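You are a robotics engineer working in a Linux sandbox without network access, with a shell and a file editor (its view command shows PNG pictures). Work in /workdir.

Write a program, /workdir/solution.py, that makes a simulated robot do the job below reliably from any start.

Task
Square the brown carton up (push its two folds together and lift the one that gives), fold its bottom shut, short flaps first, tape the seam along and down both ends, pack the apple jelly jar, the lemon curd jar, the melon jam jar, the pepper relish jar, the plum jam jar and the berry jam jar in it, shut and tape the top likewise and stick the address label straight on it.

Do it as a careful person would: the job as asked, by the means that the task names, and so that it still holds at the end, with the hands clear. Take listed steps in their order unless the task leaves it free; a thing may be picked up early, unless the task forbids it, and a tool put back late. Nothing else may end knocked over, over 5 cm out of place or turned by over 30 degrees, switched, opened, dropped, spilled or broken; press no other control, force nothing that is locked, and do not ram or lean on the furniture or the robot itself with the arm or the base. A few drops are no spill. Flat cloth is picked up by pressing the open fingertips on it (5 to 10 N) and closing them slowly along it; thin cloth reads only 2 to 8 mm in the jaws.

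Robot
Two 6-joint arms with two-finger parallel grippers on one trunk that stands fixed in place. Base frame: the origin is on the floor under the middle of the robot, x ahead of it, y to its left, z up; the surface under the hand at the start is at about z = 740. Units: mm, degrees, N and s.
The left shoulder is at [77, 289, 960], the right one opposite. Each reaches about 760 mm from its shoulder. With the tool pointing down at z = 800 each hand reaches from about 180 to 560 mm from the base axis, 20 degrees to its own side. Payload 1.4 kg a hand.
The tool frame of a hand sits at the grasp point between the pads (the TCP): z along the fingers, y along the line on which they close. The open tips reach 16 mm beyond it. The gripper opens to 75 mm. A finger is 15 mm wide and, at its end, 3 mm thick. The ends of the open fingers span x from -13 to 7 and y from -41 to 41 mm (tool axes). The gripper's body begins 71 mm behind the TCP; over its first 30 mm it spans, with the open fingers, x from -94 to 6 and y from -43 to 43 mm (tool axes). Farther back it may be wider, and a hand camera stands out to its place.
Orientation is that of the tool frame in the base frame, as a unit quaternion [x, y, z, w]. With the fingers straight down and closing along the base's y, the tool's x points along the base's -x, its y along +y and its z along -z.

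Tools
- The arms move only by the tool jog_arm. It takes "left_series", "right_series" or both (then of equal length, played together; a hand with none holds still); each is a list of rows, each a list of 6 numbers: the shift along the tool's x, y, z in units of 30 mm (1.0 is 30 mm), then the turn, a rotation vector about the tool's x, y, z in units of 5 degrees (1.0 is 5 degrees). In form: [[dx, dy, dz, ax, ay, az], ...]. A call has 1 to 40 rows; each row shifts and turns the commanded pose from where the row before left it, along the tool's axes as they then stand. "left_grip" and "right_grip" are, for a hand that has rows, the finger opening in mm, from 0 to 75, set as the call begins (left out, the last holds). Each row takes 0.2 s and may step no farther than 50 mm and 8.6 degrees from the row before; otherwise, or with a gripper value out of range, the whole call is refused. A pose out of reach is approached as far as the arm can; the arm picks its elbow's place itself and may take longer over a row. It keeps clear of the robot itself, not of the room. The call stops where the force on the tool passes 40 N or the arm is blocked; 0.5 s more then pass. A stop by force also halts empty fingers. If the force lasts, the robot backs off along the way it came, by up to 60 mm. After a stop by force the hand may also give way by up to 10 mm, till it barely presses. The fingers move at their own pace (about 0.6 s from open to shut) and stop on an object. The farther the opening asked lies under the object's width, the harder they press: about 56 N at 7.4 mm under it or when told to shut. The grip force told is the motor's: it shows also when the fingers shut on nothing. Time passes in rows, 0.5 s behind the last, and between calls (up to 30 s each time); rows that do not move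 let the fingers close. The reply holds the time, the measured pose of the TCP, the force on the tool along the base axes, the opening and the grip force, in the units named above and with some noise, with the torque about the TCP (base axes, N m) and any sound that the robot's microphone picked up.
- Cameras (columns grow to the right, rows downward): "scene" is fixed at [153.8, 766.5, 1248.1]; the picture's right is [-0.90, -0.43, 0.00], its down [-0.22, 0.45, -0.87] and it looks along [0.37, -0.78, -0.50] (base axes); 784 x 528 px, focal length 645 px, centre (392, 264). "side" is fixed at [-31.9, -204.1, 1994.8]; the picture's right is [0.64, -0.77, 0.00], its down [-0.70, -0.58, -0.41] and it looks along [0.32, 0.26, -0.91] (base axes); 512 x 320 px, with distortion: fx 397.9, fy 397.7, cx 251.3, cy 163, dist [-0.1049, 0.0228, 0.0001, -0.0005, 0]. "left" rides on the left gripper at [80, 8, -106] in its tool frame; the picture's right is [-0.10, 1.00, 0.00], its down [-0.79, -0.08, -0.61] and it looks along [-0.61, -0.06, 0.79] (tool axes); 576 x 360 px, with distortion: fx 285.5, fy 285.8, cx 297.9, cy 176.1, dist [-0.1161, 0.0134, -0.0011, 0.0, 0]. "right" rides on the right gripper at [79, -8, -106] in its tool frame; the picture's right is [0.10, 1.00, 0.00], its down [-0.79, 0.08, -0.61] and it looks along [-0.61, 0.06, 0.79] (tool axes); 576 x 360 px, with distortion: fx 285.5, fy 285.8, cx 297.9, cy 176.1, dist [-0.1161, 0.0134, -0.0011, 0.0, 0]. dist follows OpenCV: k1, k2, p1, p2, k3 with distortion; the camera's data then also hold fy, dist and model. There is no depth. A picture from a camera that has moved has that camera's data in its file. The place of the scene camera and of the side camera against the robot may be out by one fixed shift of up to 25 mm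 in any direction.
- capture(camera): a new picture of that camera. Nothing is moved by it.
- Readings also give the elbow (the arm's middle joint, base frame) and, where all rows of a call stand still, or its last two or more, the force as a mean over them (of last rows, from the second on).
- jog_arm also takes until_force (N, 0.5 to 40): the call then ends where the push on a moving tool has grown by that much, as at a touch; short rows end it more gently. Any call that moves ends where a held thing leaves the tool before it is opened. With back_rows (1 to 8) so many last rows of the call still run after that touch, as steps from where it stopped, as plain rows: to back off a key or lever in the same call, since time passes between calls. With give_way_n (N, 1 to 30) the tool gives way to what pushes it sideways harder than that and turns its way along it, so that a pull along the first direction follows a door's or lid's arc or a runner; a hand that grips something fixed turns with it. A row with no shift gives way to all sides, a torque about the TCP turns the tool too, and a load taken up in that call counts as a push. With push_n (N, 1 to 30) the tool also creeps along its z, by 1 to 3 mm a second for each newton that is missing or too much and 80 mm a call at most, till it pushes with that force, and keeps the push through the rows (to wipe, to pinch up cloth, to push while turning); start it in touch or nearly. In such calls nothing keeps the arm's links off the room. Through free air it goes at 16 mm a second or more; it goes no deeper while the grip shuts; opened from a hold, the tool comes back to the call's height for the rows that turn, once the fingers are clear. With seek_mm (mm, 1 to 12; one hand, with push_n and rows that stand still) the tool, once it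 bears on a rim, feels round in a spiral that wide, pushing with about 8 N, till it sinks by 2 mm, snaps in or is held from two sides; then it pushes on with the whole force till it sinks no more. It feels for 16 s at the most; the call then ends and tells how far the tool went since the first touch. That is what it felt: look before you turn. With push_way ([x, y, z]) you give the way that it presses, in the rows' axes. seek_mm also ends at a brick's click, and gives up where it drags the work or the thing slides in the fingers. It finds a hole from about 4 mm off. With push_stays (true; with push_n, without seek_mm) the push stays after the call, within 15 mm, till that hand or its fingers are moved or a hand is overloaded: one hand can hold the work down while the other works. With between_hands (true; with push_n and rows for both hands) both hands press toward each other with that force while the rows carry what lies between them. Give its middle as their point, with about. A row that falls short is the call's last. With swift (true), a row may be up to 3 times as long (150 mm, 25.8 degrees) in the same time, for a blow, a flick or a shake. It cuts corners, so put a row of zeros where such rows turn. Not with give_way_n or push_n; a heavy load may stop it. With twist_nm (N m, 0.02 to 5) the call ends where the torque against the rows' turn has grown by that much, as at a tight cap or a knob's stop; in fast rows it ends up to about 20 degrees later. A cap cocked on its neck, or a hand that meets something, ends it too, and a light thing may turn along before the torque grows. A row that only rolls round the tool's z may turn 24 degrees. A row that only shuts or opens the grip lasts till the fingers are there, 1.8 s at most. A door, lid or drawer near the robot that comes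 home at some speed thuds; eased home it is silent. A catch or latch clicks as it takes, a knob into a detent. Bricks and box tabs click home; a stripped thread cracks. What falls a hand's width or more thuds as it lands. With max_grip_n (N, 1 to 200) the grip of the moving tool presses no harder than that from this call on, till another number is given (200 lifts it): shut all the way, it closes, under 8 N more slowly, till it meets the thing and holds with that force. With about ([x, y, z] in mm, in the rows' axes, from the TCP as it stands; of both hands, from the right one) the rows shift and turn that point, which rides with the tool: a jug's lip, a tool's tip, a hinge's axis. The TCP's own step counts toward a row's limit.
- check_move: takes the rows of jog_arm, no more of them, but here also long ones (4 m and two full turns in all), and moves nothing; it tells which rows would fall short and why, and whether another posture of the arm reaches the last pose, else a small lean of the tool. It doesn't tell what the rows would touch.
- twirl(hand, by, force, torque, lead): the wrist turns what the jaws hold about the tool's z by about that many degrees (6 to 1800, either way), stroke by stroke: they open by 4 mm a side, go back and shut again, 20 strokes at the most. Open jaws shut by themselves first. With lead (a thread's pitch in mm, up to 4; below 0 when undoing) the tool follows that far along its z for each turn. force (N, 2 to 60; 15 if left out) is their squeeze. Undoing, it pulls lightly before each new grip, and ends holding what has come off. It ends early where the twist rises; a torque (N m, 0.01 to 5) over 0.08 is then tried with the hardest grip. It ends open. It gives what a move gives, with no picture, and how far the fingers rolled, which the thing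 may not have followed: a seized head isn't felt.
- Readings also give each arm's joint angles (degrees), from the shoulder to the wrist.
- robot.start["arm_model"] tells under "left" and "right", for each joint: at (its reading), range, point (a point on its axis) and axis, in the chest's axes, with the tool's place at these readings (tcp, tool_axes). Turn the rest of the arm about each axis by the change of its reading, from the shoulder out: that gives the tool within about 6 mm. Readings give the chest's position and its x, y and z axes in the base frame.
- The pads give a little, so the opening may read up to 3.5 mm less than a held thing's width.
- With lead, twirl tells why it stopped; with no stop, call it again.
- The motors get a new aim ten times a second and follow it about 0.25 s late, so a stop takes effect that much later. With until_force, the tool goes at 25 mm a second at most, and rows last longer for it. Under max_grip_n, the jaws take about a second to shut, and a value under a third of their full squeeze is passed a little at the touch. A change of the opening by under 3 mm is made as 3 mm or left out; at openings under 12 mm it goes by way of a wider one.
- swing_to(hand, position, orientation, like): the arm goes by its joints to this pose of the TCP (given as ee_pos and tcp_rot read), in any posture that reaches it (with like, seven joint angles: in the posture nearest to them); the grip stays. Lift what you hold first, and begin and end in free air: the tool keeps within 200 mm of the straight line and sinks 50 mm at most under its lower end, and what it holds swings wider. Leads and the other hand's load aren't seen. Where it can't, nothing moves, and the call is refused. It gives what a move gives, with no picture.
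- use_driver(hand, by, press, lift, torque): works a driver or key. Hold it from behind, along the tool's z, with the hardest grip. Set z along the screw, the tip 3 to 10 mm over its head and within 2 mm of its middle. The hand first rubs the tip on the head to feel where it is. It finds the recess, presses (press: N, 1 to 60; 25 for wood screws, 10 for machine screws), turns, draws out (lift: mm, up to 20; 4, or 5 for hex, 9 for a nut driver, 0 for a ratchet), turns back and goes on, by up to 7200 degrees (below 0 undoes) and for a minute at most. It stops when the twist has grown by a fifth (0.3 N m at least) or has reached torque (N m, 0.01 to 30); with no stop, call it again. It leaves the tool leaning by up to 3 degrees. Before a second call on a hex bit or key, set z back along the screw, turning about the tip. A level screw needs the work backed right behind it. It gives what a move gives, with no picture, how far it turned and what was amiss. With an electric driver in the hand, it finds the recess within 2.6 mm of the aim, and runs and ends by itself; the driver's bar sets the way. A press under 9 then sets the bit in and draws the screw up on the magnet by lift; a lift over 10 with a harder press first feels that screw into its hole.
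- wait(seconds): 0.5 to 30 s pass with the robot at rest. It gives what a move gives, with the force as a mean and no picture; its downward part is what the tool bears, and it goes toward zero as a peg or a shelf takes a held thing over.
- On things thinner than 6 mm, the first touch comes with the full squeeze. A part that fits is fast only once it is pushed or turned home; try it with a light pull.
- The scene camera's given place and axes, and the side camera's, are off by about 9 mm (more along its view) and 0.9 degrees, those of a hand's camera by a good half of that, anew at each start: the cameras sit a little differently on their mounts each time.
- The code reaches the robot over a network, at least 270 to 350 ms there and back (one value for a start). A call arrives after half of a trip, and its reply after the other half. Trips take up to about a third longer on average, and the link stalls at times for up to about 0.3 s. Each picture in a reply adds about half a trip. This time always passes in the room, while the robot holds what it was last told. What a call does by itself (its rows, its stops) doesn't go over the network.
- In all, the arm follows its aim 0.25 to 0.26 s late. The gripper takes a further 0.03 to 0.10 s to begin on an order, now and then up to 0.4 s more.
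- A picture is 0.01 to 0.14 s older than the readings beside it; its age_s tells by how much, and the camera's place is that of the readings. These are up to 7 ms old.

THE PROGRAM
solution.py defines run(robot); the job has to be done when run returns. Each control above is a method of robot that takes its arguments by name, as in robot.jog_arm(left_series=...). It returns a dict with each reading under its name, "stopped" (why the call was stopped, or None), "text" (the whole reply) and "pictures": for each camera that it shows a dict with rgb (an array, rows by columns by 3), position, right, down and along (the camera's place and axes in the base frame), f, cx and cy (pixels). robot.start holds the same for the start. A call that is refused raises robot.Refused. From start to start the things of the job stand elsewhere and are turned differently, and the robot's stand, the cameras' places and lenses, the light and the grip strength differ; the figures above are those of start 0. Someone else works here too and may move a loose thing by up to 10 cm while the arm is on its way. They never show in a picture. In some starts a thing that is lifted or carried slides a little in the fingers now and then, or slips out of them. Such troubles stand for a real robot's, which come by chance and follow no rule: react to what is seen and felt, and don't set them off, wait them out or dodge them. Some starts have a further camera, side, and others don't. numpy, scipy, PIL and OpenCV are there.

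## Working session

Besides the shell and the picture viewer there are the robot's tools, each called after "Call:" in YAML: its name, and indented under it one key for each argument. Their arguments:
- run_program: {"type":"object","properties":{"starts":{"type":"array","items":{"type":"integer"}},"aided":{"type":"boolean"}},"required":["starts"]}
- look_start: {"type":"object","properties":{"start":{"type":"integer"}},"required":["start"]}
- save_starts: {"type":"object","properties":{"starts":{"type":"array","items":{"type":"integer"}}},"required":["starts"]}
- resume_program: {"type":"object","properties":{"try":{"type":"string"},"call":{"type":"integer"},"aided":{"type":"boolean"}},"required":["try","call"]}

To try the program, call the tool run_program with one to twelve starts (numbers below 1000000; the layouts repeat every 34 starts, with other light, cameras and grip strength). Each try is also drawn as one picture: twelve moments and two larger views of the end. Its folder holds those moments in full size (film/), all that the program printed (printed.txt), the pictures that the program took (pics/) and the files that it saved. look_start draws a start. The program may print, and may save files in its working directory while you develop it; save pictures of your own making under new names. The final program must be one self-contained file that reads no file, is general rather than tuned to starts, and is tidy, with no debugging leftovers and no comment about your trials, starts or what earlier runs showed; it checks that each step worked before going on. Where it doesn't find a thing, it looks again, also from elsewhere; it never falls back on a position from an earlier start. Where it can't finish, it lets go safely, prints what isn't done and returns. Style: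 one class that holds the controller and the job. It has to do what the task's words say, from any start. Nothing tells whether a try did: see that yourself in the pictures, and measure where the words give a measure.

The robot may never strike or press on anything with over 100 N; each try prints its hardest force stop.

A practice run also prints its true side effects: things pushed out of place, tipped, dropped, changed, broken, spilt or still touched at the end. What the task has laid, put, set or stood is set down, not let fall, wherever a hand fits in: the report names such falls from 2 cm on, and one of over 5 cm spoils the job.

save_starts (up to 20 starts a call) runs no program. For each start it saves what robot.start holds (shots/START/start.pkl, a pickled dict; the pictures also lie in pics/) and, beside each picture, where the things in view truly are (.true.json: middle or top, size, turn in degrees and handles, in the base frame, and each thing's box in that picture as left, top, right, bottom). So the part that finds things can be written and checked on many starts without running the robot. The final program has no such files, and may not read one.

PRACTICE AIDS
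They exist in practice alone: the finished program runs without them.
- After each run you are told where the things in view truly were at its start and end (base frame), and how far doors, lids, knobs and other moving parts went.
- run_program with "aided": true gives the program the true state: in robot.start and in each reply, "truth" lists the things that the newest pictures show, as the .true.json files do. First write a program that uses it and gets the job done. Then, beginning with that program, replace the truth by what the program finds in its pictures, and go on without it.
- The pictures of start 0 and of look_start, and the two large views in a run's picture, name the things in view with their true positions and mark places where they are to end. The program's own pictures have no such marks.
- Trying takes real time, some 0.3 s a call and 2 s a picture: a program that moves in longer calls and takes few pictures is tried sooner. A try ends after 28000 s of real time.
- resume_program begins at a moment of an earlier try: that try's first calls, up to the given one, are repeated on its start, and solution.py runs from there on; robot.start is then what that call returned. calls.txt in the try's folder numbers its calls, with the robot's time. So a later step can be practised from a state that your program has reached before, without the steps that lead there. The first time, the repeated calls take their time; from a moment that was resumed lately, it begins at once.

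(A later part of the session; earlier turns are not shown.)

```bash
cd /workdir; cat src/70_shutting.py; cat src/39_poses.py
```

```text
    # ------------------------------------------------------------ folding the flaps

    def nip(self, hand, way):
        self.travel(hand, backed(way, 45), grip=32, exact=True)
        self.go(hand, way, step=8)
        self.take(hand, "carton's flap", 2.6)

    def fold_short_flap(self, flap):
        """One hand holds the front flap; the other pushes the carton square and the short flap well in."""
        hand, holder = HANDS[flap], HANDS[1 - flap]
        self.track("right")
        self.park(hand)
        self.nip(holder, nip_front(holder, self.carton))
        goal = sheared(self.work_spot(self.carton.lower[0]), self.carton.corner)._replace(upper=self.carton.upper)
        if np.linalg.norm(goal.centre - self.carton.centre) > 20 or abs(heading(self.carton)) > 3:
            self.tow(holder, goal)
        square = sheared(self.carton, 90)

        def pushing(corner, fold, push=0, squaring=0, off=0):
            """Pushed near its front, the flap never shears the carton beyond square, where it would jam."""
            return on_flap(sheared(square, corner), flap, fold, np.interp(corner + fold / 4, (45, 90, 110), (45, 70, 78)),
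                           np.interp(fold, (0, 90), (45, 26)), 64, np.interp(fold, (35, 70), (-13, -3)), off, push,
                           -square.axes[:, 0] * squaring)
        first = min(self.carton.corner, 90)
        self.travel(hand, pushing(first, 0, off=30), grip=0, exact=True)
        stages = [(first, 0, 1), (max(first, 72), 8, 3), (max(first, 83), 15, 3), (88, 25, 4), (89, 38, 4), (90, 52, 4, 0.5), (90, 70, 4, 1)]
        self.go(hand, *(pushing(*stage) for stage in stages), step=6)
        for squaring in (2, 4, 0, 5.5, -2):
            self.go(hand, pushing(90, 82, 4, squaring), pushing(90, 100, 4, squaring), step=6)
            reached = self.miss(hand)[2] < 10
            if reached:
                self.go(hand, pushing(90, 112, 4, 1), pushing(90, 124, 4), step=6)
                break
        self.go(hand, *(pushing(90, fold) for fold in (100, 85, 70, 50, 30)), pushing(90, 20, off=30), step=8)
        self.release(holder, 32)
        self.go(holder, backed(self.way[holder], 50))
        self.carton = folded(square, flap, 66) if reached else self.carton
        self.require(reached, "a short flap does not go down")

    def fold_back_flap(self):
        """The right hand holds both short flaps down while the left one turns the back flap over them."""
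        self.park("left")
        self.track("right")
        carton = self.carton
        holding = [on_flap(carton, LEFT, fold, 72, 64, 30, 15, off, push)
                   for fold, off, push in ((45, 25, 0), (60, 0, 0), (80, 0, 3), (90, 0, 5))]
        self.travel("left", holding[0], grip=0, exact=True)
        self.go("left", *holding[1:], step=6)
        self.travel("right", on_short_flaps(carton, 80, 18), grip=75)
        self.go("right", on_short_flaps(carton, 50, 15), exact=True)
        self.go("right", *(on_short_flaps(carton, *stage) for stage in ((24, 9, 1), (13, 4, 2.5), (3, 0, 4))), step=5)
        self.carton = carton._replace(upper=vec(90, 90, 0, 0))
        self.go("left", self.shifted("left", (0, 10, 15)), self.shifted("left", (0, 70, 45)), step=10)
        self.nip("left", nip_back(carton, 0))
        self.go("left", *(nip_back(carton, fold) for fold in range(10, 61, 10)), step=6)
        self.go("right", on_short_flaps(carton, 20), on_short_flaps(carton, 80, 30), on_short_flaps(carton, 100, 150))
        self.go("left", nip_back(carton, 50), nip_back(carton, 38))
        self.release("left", 30)
        self.go("left", backed(nip_back(carton, 38), 45))
        self.carton = carton._replace(upper=vec(80, 80, 0, 35))

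    def fold_front_flap(self):
        """The left hand holds the back flap flat till the front flap is over the short ones, too."""
        self.park("left")
        self.track("right")
        self.travel("left", on_flap(self.carton, BACK, 33, 60, 50, 58, -15, 22), grip=0, exact=True)
        self.go("left", *(on_flap(self.carton, BACK, fold, 60, 50, 58, -15, -1, push, -Z * down)
                          for fold, push, down in ((33, 0, 2), (45, 4, 2), (60, 4, 2), (75, 4, 2), (90, 4, 4))), step=6)
        self.carton = self.carton._replace(upper=vec(90, 90, 0, 90))
        self.track("right")
        carton, n = self.carton, self.carton.axes[:, 1]
        hold = on_flap(carton, BACK, 90, 70, 22, 55, -35, -1, 7)
        self.go("left", hold, step=6)

        def pushing(fold, push=0, off=-1):
            return on_flap(carton, FRONT, fold, 60, np.interp(fold, (30, 90), (50, 28)), np.interp(fold, (60, 90), (64, 58)),
                           22, off, push)
        self.travel("right", pushing(0, off=22), grip=0, exact=True)
        ways = [pushing(fold, min(6, fold / 3)) for fold in (0, 8, 18, 30, 48, 62)]
        self.move({"right": ways, "left": [hold._replace(force=-9 * Z - 0.7 * n * (way.force @ n)) for way in ways]}, step=6)
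        self.go("left", on_flap(carton, BACK, 70, 70, 22, 60, -40, push=2), on_flap(carton, BACK, 45, 70, 22, 64, -50), step=6)
        self.go("left", self.shifted("left", (0, 90, 40)))
        self.go("right", pushing(78, 7), pushing(92, 9), step=6)
        self.go("right", pushing(70, 2), pushing(45), pushing(40, off=25), step=6)
        self.carton = carton._replace(upper=vec(85, 85, 50, 50))

    # ------------------------------------------------------------ taping

    def take_gun(self, grasp):
        self.approach("left", "gun", lambda gun: raised(on_gun(gun, grasp), 75), 75)
        way = on_gun(self.places["gun"], grasp)
        self.go("left", raised(way, 45), way, step=10, exact=True)
        self.take("left", "gun", 21.8, 3.8, grasp.R.T @ (vec(20, 0, GUN_MIDDLE) - grasp.p),
                  moved(GUN_BALLS, -grasp.R.T @ grasp.p, grasp.R.T))
        self.go("left", raised(way, 20), step=8)

    def put_gun(self, gun, grasp):
        way = on_gun(gun, grasp)
        self.travel("left", raised(way, 20), exact=True)
        self.set_down("left", way, 75)
        self.places["gun"] = gun
        self.go("left", raised(way, 75))

    def ready_gun(self):
        """Lay the gun so that the left hand can take it the way it is used, away from the carton."""
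        self.park("right")
        self.seek("left", "gun")
        if self.gun_home is None:
            self.gun_home = self.places["gun"]
        room, edge = self.room("left", 75, ["gun", "table"]), self.places["table edge"][0]
        hub = vec(*self.gun_home[:2], 0) + rz(self.gun_home[2]) @ HUB
        beside = np.vstack([moved(hand_balls("left", 50), *clasp("left", vec(390, -20, 815), 0, roll, 30)[:2]) for roll in (-30, 60)])

        def merit(gun):
            ways = [raised(on_gun(gun, grasp), up) for grasp in (GUN_CARRY, GUN_USE) for up in (0, 75)]
            blocks = placed_blocks(KINDS["gun"].solid, vec(*gun[:2], 0), rz(gun[2]))
            return min(room(*ways), self.room_for(blocks, ["gun"]), 12) + min(block_gap(beside, stacked(blocks)), CLEAR) / 10
        guns = [vec(*(vec(x, y, 0) - rz(yaw) @ HUB)[:2], yaw) for x, y, yaw in
                product(np.arange(edge + 70, 580, 30), hub[1] - np.arange(0, 100, 30), range(-100, -19, 10))]
        gun = max(guns, key=lambda gun: merit(gun) - np.linalg.norm(gun - self.gun_home) / 200)
        self.take_gun(GUN_CARRY)
        self.put_gun(gun, GUN_CARRY)

    def return_gun(self):
        self.take_gun(GUN_CARRY)
        self.put_gun(self.gun_home, GUN_CARRY)
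        self.seek("left", "gun")
        off = self.places["gun"] - self.gun_home
        self.require(np.linalg.norm(off[:2]) < 25 and abs(wrap(off[2])) < 12, "the gun is not back in its place")

    def roll_on_top(self, start, end):
        """Press the roller on the seam and draw it along."""
        carton = self.carton
        sunk = self.feel({"left": rolling(carton, start, ON_TOP, 18, -3 * Z)})["left"]
        self.require(abs(sunk) < 15, "the gun did not come down on the seam")
        self.go("left", *(rolling(carton, along, ON_TOP - sunk, 18, -5.5 * Z) for along in (start, end)), step=6)
        self.go("left", rolling(carton, end - 4, ON_TOP - sunk + 2, 18))

    def roll_on_end(self, hand, heights, slope, hold):
        """Press the roller on the end wall at that hand's side and draw it along, while the right hand holds the carton."""
        carton, side = self.carton, SIDE[hand]
        for up, push in ((heights[0], 1.5), (heights[0], 4.5), (heights[1], 4.5), (heights[1], 0)):
            way = rolling(carton, -side * ON_END, up, slope, X * side * push)
            self.move({"left": [way], "right": [hold._replace(force=hold.force - way.force / 2)]}, step=3.5)

    def tack(self):
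        """The right hand presses the long flaps shut, and a short strip of tape keeps them so."""
        self.park("right")
        if self.holding != "gun":
            self.take_gun(GUN_USE)
        self.travel("left", rolling(self.carton, -220, 110, 15))
        self.track("right")
        carton = self.carton
        self.travel("right", on_long_flaps(carton, 62), grip=75, exact=True)
        self.go("right", *(on_long_flaps(carton, *stage) for stage in ((40, 1), (28, 4), (15, 7), (5, 9), (0, 11))), step=5)
        self.require(abs(self.miss("right")[2]) < 12, "the long flaps do not go down")
        self.carton = carton._replace(upper=np.full(4, 90.0))
        self.go("left", rolling(carton, -150, 105, 18), rolling(carton, -20, 88, 18), exact=True)
        self.roll_on_top(-20, -88)
        self.go("left", rolling(carton, -110, 80, 18), rolling(carton, -240, 90, 15), step=8)
        self.go("right", on_long_flaps(carton, 0), on_long_flaps(carton, 62), step=8)

    def tape(self):
        """One strip up the right end, along the seam and down the left end."""
        self.track("right")
        carton = self.carton
        self.travel("right", on_front_edge(carton, 25), grip=0, exact=True)
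        sunk = self.feel({"right": on_front_edge(carton, 0, -3 * Z)})["right"]
        self.require(abs(sunk) < 12, "the hand did not come down on the carton")
        hold = on_front_edge(carton, -sunk, -9 * Z)
        self.go("right", hold)
        self.go("left", *(rolling(carton, *stage) for stage in ((-150, 100, 15, NONE, 15), (0, 95, 15, NONE, 15), (142, 88, 20),
                                                                (142, 55, 12), (136, 8, 10))), exact=True)
        self.roll_on_end("right", (8, 42), 10, hold)
        self.go("left", rolling(carton, 128, 74, 14), rolling(carton, 100, 74, 18), step=5)
        self.roll_on_top(97, -88)
        self.go("left", rolling(carton, -105, 75, 25), rolling(carton, -130, 70, 40), rolling(carton, -132, 38, 50), step=5)
        self.roll_on_end("left", (36, 8), 50, hold)
        self.go("left", rolling(carton, -230, 30, 30), rolling(carton, -260, 110, 15), step=10)
        self.go("right", on_front_edge(carton, 0), on_front_edge(carton, 60), step=8)
        self.park("right")
        self.put_gun(self.places["gun"], GUN_USE)


# ---------------------------------------------------------------- how the hands meet the things

PAD = vec(-3, 0, 0)
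NIP = vec(-3, 0, 8)
KNUCKLE = vec(-3, 0, 13)
ROLLER = vec(141.5, -50.5, GUN_MIDDLE)
ON_TOP, ON_END = LONG_HINGE + 13.5, LONG / 2 + 16  # the roller's axis on the shut carton, from the carton's middle
ASIDE = -410.0  # jars wait to the right of this y
ABOUT_JAR = 68  # the opening with which the fingers go about a jar
CARRY_HEIGHT = TABLE + 35  # where a jar is held to be moved on the table
# The folds give only when pushed at the level of their creases. With the outer finger on the table,
# the inner one is at that height above it when the hand has that tilt and opening.
AT_FOLD = {"left": (4.0, 24, 4.0), "right": (8.7, 20, 19.4)}
# The hand on the gun's handle, in the gun's axes: as it can be taken where it lies, and as it is used.
GUN_CARRY = Way(vec(-68, -17, GUN_MIDDLE - 4), lean(0, 24))
GUN_USE = Way(vec(-65, -17, GUN_MIDDLE - 8), ry(-15) @ DOWN @ rz(180))
GUN_BALLS = vec([-135, -17, 0, 22], [-45, -17, 0, 22], [105, -25, 0, 28], [141, -50, -14, 15], [141, -50, 14, 15],
                *[(33 + 30 * cos(a), 8 + 30 * sin(a), 0, 29) for a in range(0, 360, 60)]) + (0, 0, GUN_MIDDLE, 0)
# Where the jars go: along the carton, the TCP's place across it, the hand's tilt along and across it,
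# and the height at which the jar is held.
Slot = namedtuple("Slot", "along across tilt side hold")
SLOTS = [Slot(along, across, tilt, side, hold) for along, tilt, hold in ((-73, 40, 772), (68, 3, 780), (-5, 0, 778))
         for across, side in ((-23, -13), (28, 18))]


def stretch(spot):
    """How far a spot on the table is from the right arm's foot."""
    return np.linalg.norm((spot - shoulder("right"))[:2])


def raised(way, by):
    return way._replace(p=way.p + Z * by, force=NONE)


def backed(way, by):
    return way._replace(p=way.p - way.R[:, 2] * by, force=NONE)


def over(way, share=1.0):
    """Above and behind a way point, where the hand's camera sees what the hand is going for."""
    return raised(backed(way, 40 * share), 40 * share)


def stepped(places):
    """A path through places (x, y, yaw) in short steps."""
    return np.vstack([places[0], *(np.linspace(a, b, 2 + int(np.linalg.norm((b - a) * (1, 1, 3)) / 15))[1:]
                                   for a, b in zip(places, places[1:]))])


def heading(carton):
    """The azimuth of the direction across the carton's length."""
    return atan(carton.axes[0, 0], -carton.axes[1, 0])


def within(carton, along, across, up):
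    return carton.centre + carton.axes @ vec(along, across, up)


def aimed(azimuth, tilt, x):
    """The axes of a tool that is tilted toward an azimuth, with its x as near as may be to a direction."""
    z = lean(azimuth, tilt)[:, 2]
    return frame(z, cross(z, x))


def sheared(carton, corner):
    """The carton with another corner angle and its front wall where it was."""
    shift = vec(cos(corner) - cos(carton.corner), sin(corner) - sin(carton.corner), 0) * SHORT / 2
    return carton._replace(centre=within(carton, *shift), corner=corner)


def folded(carton, flap, fold):
    return carton._replace(upper=np.where(np.arange(4) == flap, fold, carton.upper))


def at_fold(hand, flat, inward, up, lean_more=0, squeeze=0, press=0):
    """A fingertip at a crease of the flat carton, or some way inward of it and above it."""
    (height, tilt, opening), side = AT_FOLD[hand], SIDE[hand]
    R = rz(flat[2]) @ rx(-side * (tilt + lean_more)) @ ry(-np.interp(flat[0], (400, 520), (0, 25))) @ DOWN
    outward = rz(flat[2]) @ Y * side
    point = vec(*flat[:2], TABLE + height + up) + outward * ((LONG + SHORT) / 2 - inward)
    return place(point, R, -outward * squeeze - Z * press, (4, -side * (opening / 2 + 3), 16))


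def opening_shift(flat):
    """How far the carton slides to the right as it opens, to stay within the right hand's reach."""
    return np.clip(flat[1] - 70, 0, 150)


def opening_ways(flat, corner, squeeze=0, felt=None):
    """Both hands at the folds of the carton opened that far; felt tells where they met the folds."""
    (left, left_up), (right, right_up) = ((felt or {}).get(hand, (0, 0)) for hand in HANDS)
    shift, climb = np.interp(corner, (55, 90), (0, opening_shift(flat))), np.interp(corner, (45, 58), (0, 12))
    rise, hard = SHORT * sin(corner) - np.interp(corner, (50, 90), (0, 12)), max(squeeze - 12, 0)
    return {"left": at_fold("left", flat, left + shift + climb * cos(corner) / max(sin(corner), 0.5), left_up + climb,
                            np.interp(corner, (60, 90), (0, 10)), squeeze - hard / 2, 0.7 * hard),
            "right": at_fold("right", flat, right - shift + SHORT * (1 - cos(corner)) * (1 - min(hard, 3) / 5), right_up + rise,
                             np.interp(corner, (10, 23, 50, 90), (0, 22, 22, 10)), squeeze, hard / 5)}


def opened(flat):
    """The lying carton as it springs back after the opening."""
    return resting(sheared(flat_carton(*(flat - opening_shift(flat) * Y)), 44))


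def on_flap(carton, flap, fold, azimuth, tilt, up=62, along=0, off=0, push=0, extra=NONE):
    """Shut fingertips on an upper flap: the left hand's on the left or back one, else the right hand's."""
    (middle, out, level), (e, _, a) = walls(carton)[flap], carton.axes.T
    side = 1 if flap in (LEFT, BACK) else -1
    rising, inward = a * cos(fold) - out * sin(fold), -out * cos(fold) - a * sin(fold)
    hinge = middle + a * (SHORT_HINGE, LONG_HINGE)[flap // 2] + level * along
    R = aimed(heading(carton) - side * azimuth, tilt, -side * e if flap > RIGHT else out)
    return place(hinge + rising * up - inward * (9 + off), R, inward * push + extra, KNUCKLE)


def nip_front(hand, carton):
    """The fingers about the top of the front flap, on the hand's own side."""
    (middle, _, e), (_, n, a) = walls(carton)[FRONT], carton.axes.T
    side = SIDE[hand]
    R = turn(-side * 33 * n) @ frame(-a, side * n)
    aside = np.interp(90 + side * (carton.corner - 90), (42, 80), (46, 70))
    return place(middle - e * side * aside + a * (LONG_HINGE + FLAP - 19), R, at=NIP)


def nip_upper(carton, bend=0):
    """The right hand's fingers about the flap of the wall that is uppermost in the lying carton."""
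    (middle, _, e), (_, n, a) = walls(carton)[BACK], carton.axes.T
    R = turn(-bend * e) @ turn(30 * n) @ frame(-a, -n)
    return place(middle - e * 30 + a * (LONG_HINGE + FLAP - 22), R, at=NIP)


def nip_back(carton, fold):
    """The left hand's fingers about the left end of the back flap."""
    e, n, a = carton.axes.T
    rising = a * cos(fold) - n * sin(fold)
    z = e * cos(22) - rising * sin(22)
    return place(within(carton, -90, (SHORT + CARD) / 2, LONG_HINGE) + rising * 50, frame(z, cross(rising, z)), at=NIP)


def on_short_flaps(carton, height, along=0, push=0):
    """The right hand's open fingers, one on each short flap."""
    e, _, a = carton.axes.T
    return place(within(carton, along, -25, SHORT_HINGE + 2 + height), turn(20 * e) @ frame(-a, -e), -a * push)


def on_long_flaps(carton, height, push=0):
    """The right hand's open fingers, one on each long flap."""
    R = lean(heading(carton) + 90, 45)
    return place(within(carton, 85, 0, LONG_HINGE + 2 + height), R, -Z * push)


def on_front_edge(carton, height, force=NONE):
    """The right hand's shut fingers on the shut carton, laid low to leave the seam free."""
    return place(within(carton, -5, -57, LONG_HINGE + 2.5 + height), lean(heading(carton) - 12, 73, -100), force)


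def on_gun(gun, grasp):
    return Way(vec(*gun[:2], 0) + rz(gun[2]) @ grasp.p, rz(gun[2]) @ grasp.R)


def rolling(carton, along, up, slope, force=NONE, across=0):
    """The left hand with the gun's roller at a place of the carton and its nose sloping to the right."""
    e, _, a = carton.axes.T
    nose, keel = e * sin(slope) - a * cos(slope), e * cos(slope) + a * sin(slope)
    R = np.column_stack([nose, keel, cross(nose, keel)]) @ GUN_USE.R
    return place(within(carton, along, across, up), R, carton.axes @ force, GUN_USE.R.T @ (ROLLER - GUN_USE.p))


def clasp(hand, pivot, azimuth, roll, off=0, push=0):
    """Open fingertips against the end wall on the hand's side, rolled about the carton's length."""
    inward, under = rz(azimuth) @ -Y * SIDE[hand], rz(azimuth) @ ry(-roll) @ -Z
    z, x = inward * cos(12) + under * sin(12), under * cos(12) - inward * sin(12)
    return place(pivot - inward * (LONG / 2 + CARD + off), frame(z, cross(z, x)), inward * push, (-8, 0, 16))


def on_jar(spot, azimuth, tilt, height):
    """The fingers about a jar; a hand that lies low takes it nearer to its tips."""
    return place(vec(*spot[:2], height), lean(azimuth, tilt), at=PAD + Z * np.interp(tilt, (45, 63, 65), (0, 11, 20)))


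def in_carton(carton, along, across, height, tilt, side=0):
    """The right hand with a jar in the open carton."""
    R = turn(side * carton.axes[:, 0]) @ lean(heading(carton) + 90, tilt)
    return place(vec(*within(carton, along, across, 0)[:2], height), R, at=PAD)


def into_slot(carton, slot):
    """The way down to a jar's slot, with the wrist and the camera clear of the flaps."""
    entry, tilt = min(slot.along, 30) + 15 * (slot.along < -30), max(slot.tilt, 15)
    return [in_carton(carton, entry, 0, 975, tilt), in_carton(carton, entry, 0, 935, tilt),
            in_carton(carton, slot.along, 0, 850, slot.tilt),
            *(in_carton(carton, slot.along, slot.across, slot.hold + up, slot.tilt, slot.side) for up in (38, 12))]


def level_hand(point, azimuth):
    """The right hand nearly level, with its fingers one above the other."""
    return place(point, lean(azimuth, 57, 90))
```

```bash
cd /workdir; cat src/40_motion.py src/33_things.py src/55_watching.py src/20_model.py
```

```text
class Packer:
    """The controller of both arms and the packing job."""

    class Failed(Exception):
        """A step that could not be done."""

    def __init__(self, robot):
        self.robot = robot
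        self.reading = robot.start
        self.error = {h: np.zeros(len(ARM_SPREAD)) for h in HANDS}
        self.error["scene"] = np.zeros(6)
        self.load = {h: (0.0, NONE) for h in HANDS}
        self.sense = {h: np.zeros(6) for h in HANDS}
        self.trim = {h: np.zeros(6) for h in HANDS}
        self.holding = self.taken = None
        self.carried = {h: np.zeros((0, 4)) for h in HANDS}
        self.places, self.parking, self.packed = {"clutter": NONE}, {}, []
        self.carton = self.gun_home = None
        self.gains = {camera: white_balance(robot.start["pictures"][camera]["rgb"]) for camera in self.error}
        self.aim, self.meant, self.way, self.seat = {}, {}, {}, {}
        for hand in HANDS:
            self.resync(hand)
            (p, R), (eye, axes) = self.pose(hand), camera_pose(robot.start["pictures"][hand])
            self.seat[hand] = (R.T @ (eye - p), R.T @ axes)

    def note(self, *words):
        pass

    def require(self, condition, otherwise):
        if not condition:
            raise self.Failed(otherwise)

    # ------------------------------------------------------------ where the hands are

    def joints(self, hand):
        R = Rotation.from_quat(self.reading[hand + "_tcp_rot"]).as_matrix()
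        return inverse(hand, np.array(self.reading[hand + "_ee_pos"]), R)[0]

    def opening(self, hand):
        return self.reading[hand + "_opening"]

    def burden(self, hand, q, force=NONE, at=TIP):
        """Joint torques for what the hand carries and for the force that it exerts."""
        weight, centre = self.load[hand]
        return torques(hand, q, weight * Z, centre) + torques(hand, q, force, at)

    def links(self, hand, q):
        """The angles of the links when the motors read q."""
        way = self.way.get(hand, Way(NONE, DOWN))
        return q + droop(hand, q, self.burden(hand, q, way.force, way.at)) - PLAY * self.sense[hand]

    def pose(self, hand):
        """The TCP's true pose, as far as it is known."""
        return true_pose(hand, self.links(hand, self.joints(hand)), self.error[hand])

    def point(self, hand, at=TIP):
        p, R = self.pose(hand)
        return p + R @ at

    def resync(self, hand):
        """After a call that fell short the arm's aim is where it stands."""
        self.aim[hand] = self.meant[hand] = self.joints(hand)
        self.trim[hand] = np.zeros(6)
        self.way.pop(hand, None)
        self.way[hand] = Way(*self.pose(hand))

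    def solve(self, hand, way):
        """The joint readings at which the hand truly is at a way point."""
        q = true_inverse(hand, way.p, way.R, self.error[hand])
        return q - droop(hand, q, self.burden(hand, q, way.force, way.at))

    # ------------------------------------------------------------ moving

    def aims_along(self, hand, ways):
        """Joint aims that make up for the arm's give and friction along a path."""
        aims = []
        for way in ways:
            q = self.solve(hand, way)
            step = (q - self.meant[hand]) / 0.25
            self.sense[hand] = np.clip(self.sense[hand] + step, -1, 1)
            self.meant[hand], self.way[hand] = q, way
            lead = GIVE * self.burden(hand, q, way.force, way.at) + (FRICTION + PLAY) * self.sense[hand]
            aims.append(np.clip(q + lead + self.trim[hand], LOW + 0.5, HIGH - 0.5))
        return aims

    def rows(self, hand, start, aims):
        p, R = forward(hand, start)
        rows = []
        for q in aims:
            p1, R1 = forward(hand, q)
            rows.append(np.r_[R.T @ (p1 - p) / 30, turn_of(R.T @ R1) / 5])
            p, R = p1, R1
        return np.array(rows)

    def play(self, aims, grip=None, rest=1):
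        """Run series of joint aims; fails where the robot stops short."""
        series = {h: [self.aim[h]] for h in aims}
        for k in range(max(len(a) for a in aims.values()) + rest):
            goal = {h: a[min(k, len(a) - 1)] for h, a in aims.items()}
            sizes = np.array([self.rows(h, series[h][-1], [goal[h]])[0] for h in aims])
            shift, swing = np.linalg.norm(sizes.reshape(-1, 2, 3), axis=2).max(0) * (30, 5)
            count = 1 + int(max(shift / 45, swing / 8))
            for h in aims:
                series[h] += list(np.linspace(series[h][-1], goal[h], count + 1)[1:])
        for first in range(1, min(map(len, series.values())), 40):
            call = {h + "_grip": float(opening) for h, opening in (grip or {}).items()}
            for h in aims:
                part = series[h][first:first + 40]
                call[h + "_series"] = self.rows(h, self.aim[h], part).tolist()
                self.aim[h] = part[-1]
            self.reading = self.robot.jog_arm(**call)
            why = self.reading["stopped"] or ""
            if "held thing left" in why and not self.holding:
                first += int(re.search(r"row (\d+)", why)[1]) - 1
                self.aim.update({h: self.joints(h) for h in aims})
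                return self.play({h: series[h][first:] for h in aims}, grip, 0)
            if why or "out of reach" in self.reading["text"]:
                for h in aims:
                    self.resync(h)
                raise self.Failed(why or "a place was out of reach")

    def move(self, paths, step=20, swing=5, **options):
        """Take one hand or both along straight pieces through way points, in step."""
        fine = {h: [self.way[h]] for h in paths}
        for k in range(max(len(p) for p in paths.values())):
            legs = {h: (fine[h][-1], p[min(k, len(p) - 1)]) for h, p in paths.items()}
            count = 1 + int(max(max(np.linalg.norm(b.p - a.p) / step,
                                    np.linalg.norm(turn_of(a.R.T @ b.R)) / swing,
                                    np.linalg.norm(b.force - a.force) / 3) for a, b in legs.values()))
            for h, (a, b) in legs.items():
                fine[h] += [blend(a, b, (i + 1) / count) for i in range(count)]
        self.play({h: self.aims_along(h, fine[h][1:]) for h in paths}, **options)

    def settle(self, *hands):
        """Bring hands in free air the last millimetres to their way points."""
        for _ in range(2):
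            aims = {}
            for h in hands:
                if np.linalg.norm(self.miss(h)) < 1.5:
                    continue
                short = np.clip(self.meant[h] + PLAY * self.sense[h] - self.joints(h), -5, 5)
                short[np.abs(short) < 0.12] = 0
                sense = np.where(short == 0, self.sense[h], np.sign(short))
                self.trim[h] = np.clip(self.trim[h] + 0.4 * short, -3, 3)
                aims[h] = [self.aim[h] + short + 0.8 * FRICTION * (sense - self.sense[h])]
                self.sense[h] = sense
            if not aims:
                break
            self.play(aims, rest=2)

    def go(self, hand, *ways, grip=None, exact=False, **options):
        self.move({hand: ways}, grip=None if grip is None else {hand: grip}, rest=2 if exact else 1, **options)
        if exact:
            self.settle(hand)

    def grip(self, hand, opening):
        self.play({hand: [self.aim[hand]]}, grip={hand: opening}, rest=3)
        return self.opening(hand)

    def rest(self, hand):
        self.play({hand: [self.aim[hand]]}, rest=1)

    def shifted(self, hand, by):
        return self.way[hand]._replace(p=self.way[hand].p + by, force=NONE)

    def miss(self, hand):
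        """From where the hand is meant to be to where it is."""
        way = self.way[hand]
        return self.point(hand, way.at) - way.p - way.R @ way.at

    def feel(self, ways, tries=2):
        """Press hands on surfaces with their way points' forces; gives how far beyond these the surfaces lie."""
        depths = dict.fromkeys(ways, 0.0)
        for _ in range(tries):
            self.move({h: [w._replace(p=w.p + unit(w.force) * depths[h])] for h, w in ways.items()}, step=5, rest=2)
            depths = {h: depths[h] + self.miss(h) @ unit(w.force) for h, w in ways.items()}
        return depths

    # ------------------------------------------------------------ keeping clear

    def reach(self, hand, way):
        """The arm's posture at a way point, and how many degrees it keeps from its limits."""
        return inverse(hand, way.p - self.error[hand][FOOT], way.R)

    def posture(self, hand):
        return self.reach(hand, self.way[hand])[0]

    def arm(self, hand, q, balls):
        return arm_balls(hand, q, balls) + (*self.error[hand][FOOT], 0)

    def arm_now(self, hand):
        return self.arm(hand, self.posture(hand), self.balls(hand))

    def balls(self, hand, opening=None):
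        opening = self.opening(hand) if opening is None else opening
        return np.vstack([hand_balls(hand, opening), self.carried[hand]])

    def obstacles(self, but=()):
        things = {name: placed_blocks(KINDS[name].solid, vec(x, y, 0), rz(yaw)) for name, (x, y, yaw) in self.places.items()}
        things.update(table=[TABLE_TOP], carton=carton_blocks(self.carton) if self.carton else [])
        return stacked(ROBOT_BODY + [b for name, blocks in things.items() if name not in but for b in blocks])

    def clearance(self, hand, opening=None, but=()):
        """A function that tells how far a posture of the arm keeps from everything else."""
        other = OTHER[hand]
        balls, beside, blocks = self.balls(hand, opening), self.arm_now(other), self.obstacles([*but, self.holding])

        def clearance(q):
            arm = self.arm(hand, q, balls)
            return min(np.inf if other in but else gap(arm, beside),
                       gap(arm[:len(balls)], arm[-4:]), block_gap(arm[:-3], blocks))
        return clearance

    def room(self, hand, opening, but=()):
        """A function that tells how much room, in reach and among things, a hand has at way points."""
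        clearance = self.clearance(hand, opening, [*but, OTHER[hand]])

        def room(*ways):
            postures, margins = zip(*(self.reach(hand, way) for way in ways))
            reach = min(margins)
            return min(CLEAR, 2 * reach, *(map(clearance, postures) if reach > 0 else ())) + min(reach, 30) / 20
        return room

    def room_for(self, blocks, but=()):
        """How far blocks on the table keep from the things there."""
        points = block_shape(blocks, 40).points
        return min(CLEAR, block_gap(np.column_stack([points, 0 * points[:, 0]]), self.obstacles([*but, "table"])))

    def travel(self, hand, way, grip=None, exact=False):
        """Take a hand to a way point round whatever is known to be in the way."""
        goal, margin = self.reach(hand, way)
        self.require(margin > -5, f"the {hand} hand cannot reach its place")
        above = [self.reach(hand, raised(backed(end, back), up)) for end in (self.way[hand], way)
                 for up, back in ((40, 0), (90, 0), (150, 0), (220, 0), (0, 50), (40, 50), (90, 100))]
        clearance = self.clearance(hand, max(self.opening(hand), grip or 0))
        path = route(self.posture(hand), goal, clearance, [q for q, left in above if left > -20])
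        self.require(path is not None, f"there is no free way for the {hand} hand")
        ways = []
        for a, b in zip(path, path[1:]):
            count = 1 + int(np.abs(b - a) @ vec(1, 1, 1, 0.6, 0.6, 0.6) / 8)
            poses = [forward(hand, q) for q in np.linspace(a, b, count + 1)[[*range(1, count + 1), count]]]
            ways += [Way(p + self.error[hand][FOOT], R) for p, R in poses]
        self.play({hand: self.aims_along(hand, ways[:-2] + [way])}, rest=2 if exact else 1,
                  grip=None if grip is None else {hand: grip})
        if exact:
            self.settle(hand)



# ---------------------------------------------------------------- the things

# A shape is a set of points on a thing's edges with the edges' directions. If it has blocks, what
# counts of it in a picture is their silhouette; else it is a level outline that runs anticlockwise.
Shape = namedtuple("Shape", "points along blocks", defaults=((),))

LONG, SHORT, CARD, FLAP = 210.0, 150.0, 4.0, 75.0
LONG_HINGE, SHORT_HINGE = 51.5, 47.5  # from the middle of the walls, along the carton's axis
JAR_TOP, JAR_WEIGHT = TABLE + 43, 2.7
LABEL_SIZE, LABEL_HEIGHT = vec(114, 76), TABLE + 75

# The carton's axes run to the right along the front wall, across to the back wall, and along the
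# walls' creases to the end that is worked on. `corner` is the angle between the front and the left
# wall; `upper` and `lower` tell how far the flaps of that end and of the other one are folded in.
Carton = namedtuple("Carton", "centre axes corner upper lower")
LEFT, RIGHT, FRONT, BACK = range(4)


def walls(carton):
    """For the left, right, front and back wall: its middle, its outward and its level direction."""
    e, n, _ = carton.axes.T
    side, out = e * cos(carton.corner) + n * sin(carton.corner), e * sin(carton.corner) - n * cos(carton.corner)
    return [(carton.centre + to + outward * CARD / 2, outward, level) for to, outward, level in
            ((-e * LONG / 2, -out, side), (e * LONG / 2, out, side), (-side * SHORT / 2, -n, e), (side * SHORT / 2, n, e))]


def carton_blocks(carton):
    blocks, axis = [], carton.axes[:, 2]
    for k, (middle, out, level) in enumerate(walls(carton)):
        half, hinge = ((SHORT / 2, SHORT_HINGE), (LONG / 2, LONG_HINGE))[k // 2]
        blocks.append(Block(middle, np.column_stack([level, axis, out]), vec(half - 1, hinge, CARD / 2)))
        for end, fold in ((axis, carton.upper[k]), (-axis, carton.lower[k])):
            up, face = end * cos(fold) - out * sin(fold), out * cos(fold) + end * sin(fold)
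            blocks.append(Block(middle + end * hinge + up * FLAP / 2, np.column_stack([level, up, face]),
                                vec(half - 3, FLAP / 2, CARD / 2)))
    return blocks


def resting(carton):
    """The carton raised or lowered till it rests on the table."""
    lowest = min(b.centre[2] - np.abs(b.axes[2]) @ b.half for b in carton_blocks(carton))
    return carton._replace(centre=carton.centre + Z * (TABLE - lowest))


def flat_carton(x, y, yaw):
    """The flat carton; at yaw 0 its bottom flaps point to the robot."""
    return resting(Carton(vec(x, y, 0), rz(yaw) @ np.column_stack([-Y, Z, -X]), 2.0, np.zeros(4), np.zeros(4)))


def upright(x, y, yaw=0, upper=0, lower=0):
    """The squared carton with an end up; at yaw 0 its front wall faces the robot."""
    axes = rz(yaw) @ np.column_stack([-Y, X, Z])
    return resting(Carton(vec(x, y, 0), axes, 90.0, np.zeros(4) + upper, np.zeros(4) + lower))


def changed(carton, change):
    """The carton shifted in x and y, turned, sheared, and with its upper flaps folded further."""
    return resting(Carton(carton.centre + vec(*change[:2], 0), rz(change[2]) @ carton.axes,
                          carton.corner + change[3], carton.upper + change[4:8], carton.lower))


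def block_shape(blocks, spacing=18):
    """Blocks with points along their edges, but for the short ones."""
    edges = [line(*(b.centre + b.axes @ (b.half * np.roll((end, u, v), k)) for end in (-1, 1)), spacing)
             for b in blocks for k in range(3) if b.half[k] > 5 for u in (-1, 1) for v in (-1, 1)]
    return joined(*edges)._replace(blocks=tuple(blocks))


def drum(centre, radius, half_height, count=3):
    """Blocks that make up an upright cylinder."""
    half = vec(radius, radius * np.tan(np.pi / 2 / count), half_height)
    return tuple(Block(centre, rz(k * 180 / count), half) for k in range(count))


def circle(centre, radius, count=24):
    angles = np.arange(count) * 360 / count
    out = np.column_stack([cos(angles), sin(angles), 0 * angles])
    return Shape(centre + radius * out, np.cross(Z, out))


def rectangle(centre, size, spacing=10):
    corners = vec([1, 1, 0], [-1, 1, 0], [-1, -1, 0], [1, -1, 0], [1, 1, 0]) * (*size, 0) / 2 + centre
    return joined(*(line(a, b, spacing) for a, b in zip(corners, corners[1:])))


def line(a, b, spacing=10):
    points = np.linspace(a, b, 3 + int(np.linalg.norm(b - a) / spacing + 0.01))[1:-1]
    return Shape(points, np.tile(unit(b - a), (len(points), 1)))


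def joined(*shapes):
    points, along, blocks = zip(*shapes)
    return Shape(np.vstack(points), np.vstack(along), sum(blocks, ()))


def placed_blocks(blocks, p, R):
    return tuple(Block(p + R @ b.centre, R @ b.axes, b.half) for b in blocks)


def posed(shape, p, R):
    return Shape(p + shape.points @ R.T, shape.along @ R.T, placed_blocks(shape.blocks, p, R))


def placed(shape, x, y, yaw=0):
    return posed(shape, vec(x, y, 0), rz(yaw))


def mirrored(shape):
    """A level outline together with its mirror image in the plane x = 0."""
    return joined(shape, Shape(shape.points * (-1, 1, 1), shape.along * (1, -1, -1)))


# The lit upper face of the flat carton at yaw 0, and the slits between the flaps of its upper layer.
FLAT_OUTLINE = mirrored(joined(*(line(vec(*a), vec(*b), 8) for a, b in (
    ((0, -181.2, 752), (50, -181.2, 752)), ((56, -177.3, 753), (124, -177.3, 753)),
    ((126.6, -174, 753), (126.6, 24, 753)), ((126.2, 36, 745), (126.2, 174, 745)),
    ((120, 177.3, 747.7), (56, 177.3, 747.7)), ((50, 181.2, 746.5), (0, 181.2, 746.5))))))
FLAT_SLITS = mirrored(line(vec(58, 30, 752), vec(118, 30, 752), 5))

    # ------------------------------------------------------------ following things

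    def locate(self, name, views, reach):
        """Look for a thing near where it was; False if it is not there."""
        if name in JAR_HUES:
            seen = self.find_jars(views, self.places[name], reach)
            self.places[name] = seen.get(name, self.places[name])
            return name in seen
        turns = np.arange(-8, 9, 4) if reach < 50 else np.arange(-88, 89, 8)
        return self.find(name, views, self.places[name], reach, turns, 6 if reach < 50 else 12)

    def seek(self, hand, name):
        """Find a thing again, from more and more places."""
        views = []
        for rank in range(4):
            views += self.inspect(hand, vec(*self.places[name][:2], TABLE + 30), rank=rank)
            if any(self.locate(name, views, reach) for reach in (36, 144, 144 + 48 * rank)):
                return
        raise self.Failed(f"cannot find the {name}")

    def approach(self, hand, name, hover, opening):
        """Bring a hand to hover(place) of a thing, and see from there that the thing is still in that place."""
        for _ in range(4):
            before = self.places[name]
            self.travel(hand, hover(before), grip=opening, exact=True)
            if not self.locate(name, self.look(hand), 24):
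                self.seek(hand, name)
            elif np.linalg.norm(self.places[name][:2] - before[:2]) < 12:
                return
        raise self.Failed(f"the {name} does not stay in its place")

    def fitted(self, views, guess, reach):
        """The carton fitted to its outline in pictures, and the share of the outline that was found."""
        shape, turns = block_shape(carton_blocks(guess)), np.arange(-12, 13, 4) * (1 + reach // 60)
        for shift, _ in peaks(*search(views, card_tone, shape, guess.centre, reach, reach / 6, turns), 1):
            guess = changed(guess, np.r_[shift, np.zeros(5)])
        spread = np.r_[10, 10, 4, 1.5 if guess.corner > 80 else 6, np.where(guess.upper > 0, 8, 4)]
        change, share = fit(views, card_tone, lambda v: block_shape(carton_blocks(changed(guess, v))),
                            np.zeros(8), spread, (14, 9, 6, 4, 3))
        return changed(guess, change), share

    def track(self, hand, *others):
        """Look at the opened carton with a free hand, and note how it stands: about as it is
        thought to, or as one of the other guesses."""
        views = []
        for rank in range(3):
            views += self.inspect(hand, self.carton.centre, rank=rank) + self.look("scene")[rank > 0:]
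            for reach in (36, 120):
                carton, share = max((self.fitted(views, guess, reach) for guess in (self.carton, *others)),
                                    key=lambda result: result[1])
                self.note("carton", reach, share)
                if share > 0.35:
                    self.carton = carton
                    return
        raise self.Failed("cannot make out how the carton stands")


def droop(hand, q, effort):
    """How far the links stand from their motors under their weight and the torques that they exert."""
    weight = weight_torques(hand, q)
    return SAG * weight - FLEX * effort + LASH * np.tanh((weight - effort) / 0.05)


# What a start leaves unknown about an arm: its joints' zeros, the place and the tilt of its foot,
# and the place and the turn of its camera.
OFFSET, FOOT, TILT, MOUNT = slice(0, 6), slice(6, 9), slice(9, 12), slice(12, 18)
ARM_SPREAD = np.r_[1.2, 1.5, 1.5, 2.5, 1.7, 2.2, [6.0] * 3, 0.4, 0.4, 0, [5.0] * 3, [0.5] * 3]
SCENE_SPREAD = vec(15, 15, 15, 0.8, 0.8, 0.8)
# The edges that outline the tip of an open finger in its hand's camera, in tool axes.
FINGER_EDGES = vec([[5, 37.5, 16.2], [-4, 37.5, 15.6]], [[-4, 37.5, 15.6], [-11, 37.5, 8.8]],
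                   [[6.2, 40.5, 13.5], [6.2, 44.7, -8.5]])
FINGERS = np.array([FINGER_EDGES * (1, -1, 1), FINGER_EDGES])


def true_pose(hand, q, error):
    (p, R), tilt = forward(hand, q + error[OFFSET]), turn(error[TILT])
    return shoulder(hand) + error[FOOT] + tilt @ (p - shoulder(hand)), tilt @ R


def true_inverse(hand, p, R, error):
    tilt = turn(error[TILT])
    q = inverse(hand, shoulder(hand) + tilt.T @ (p - shoulder(hand) - error[FOOT]), tilt.T @ R)[0]
    return q - error[OFFSET]
```

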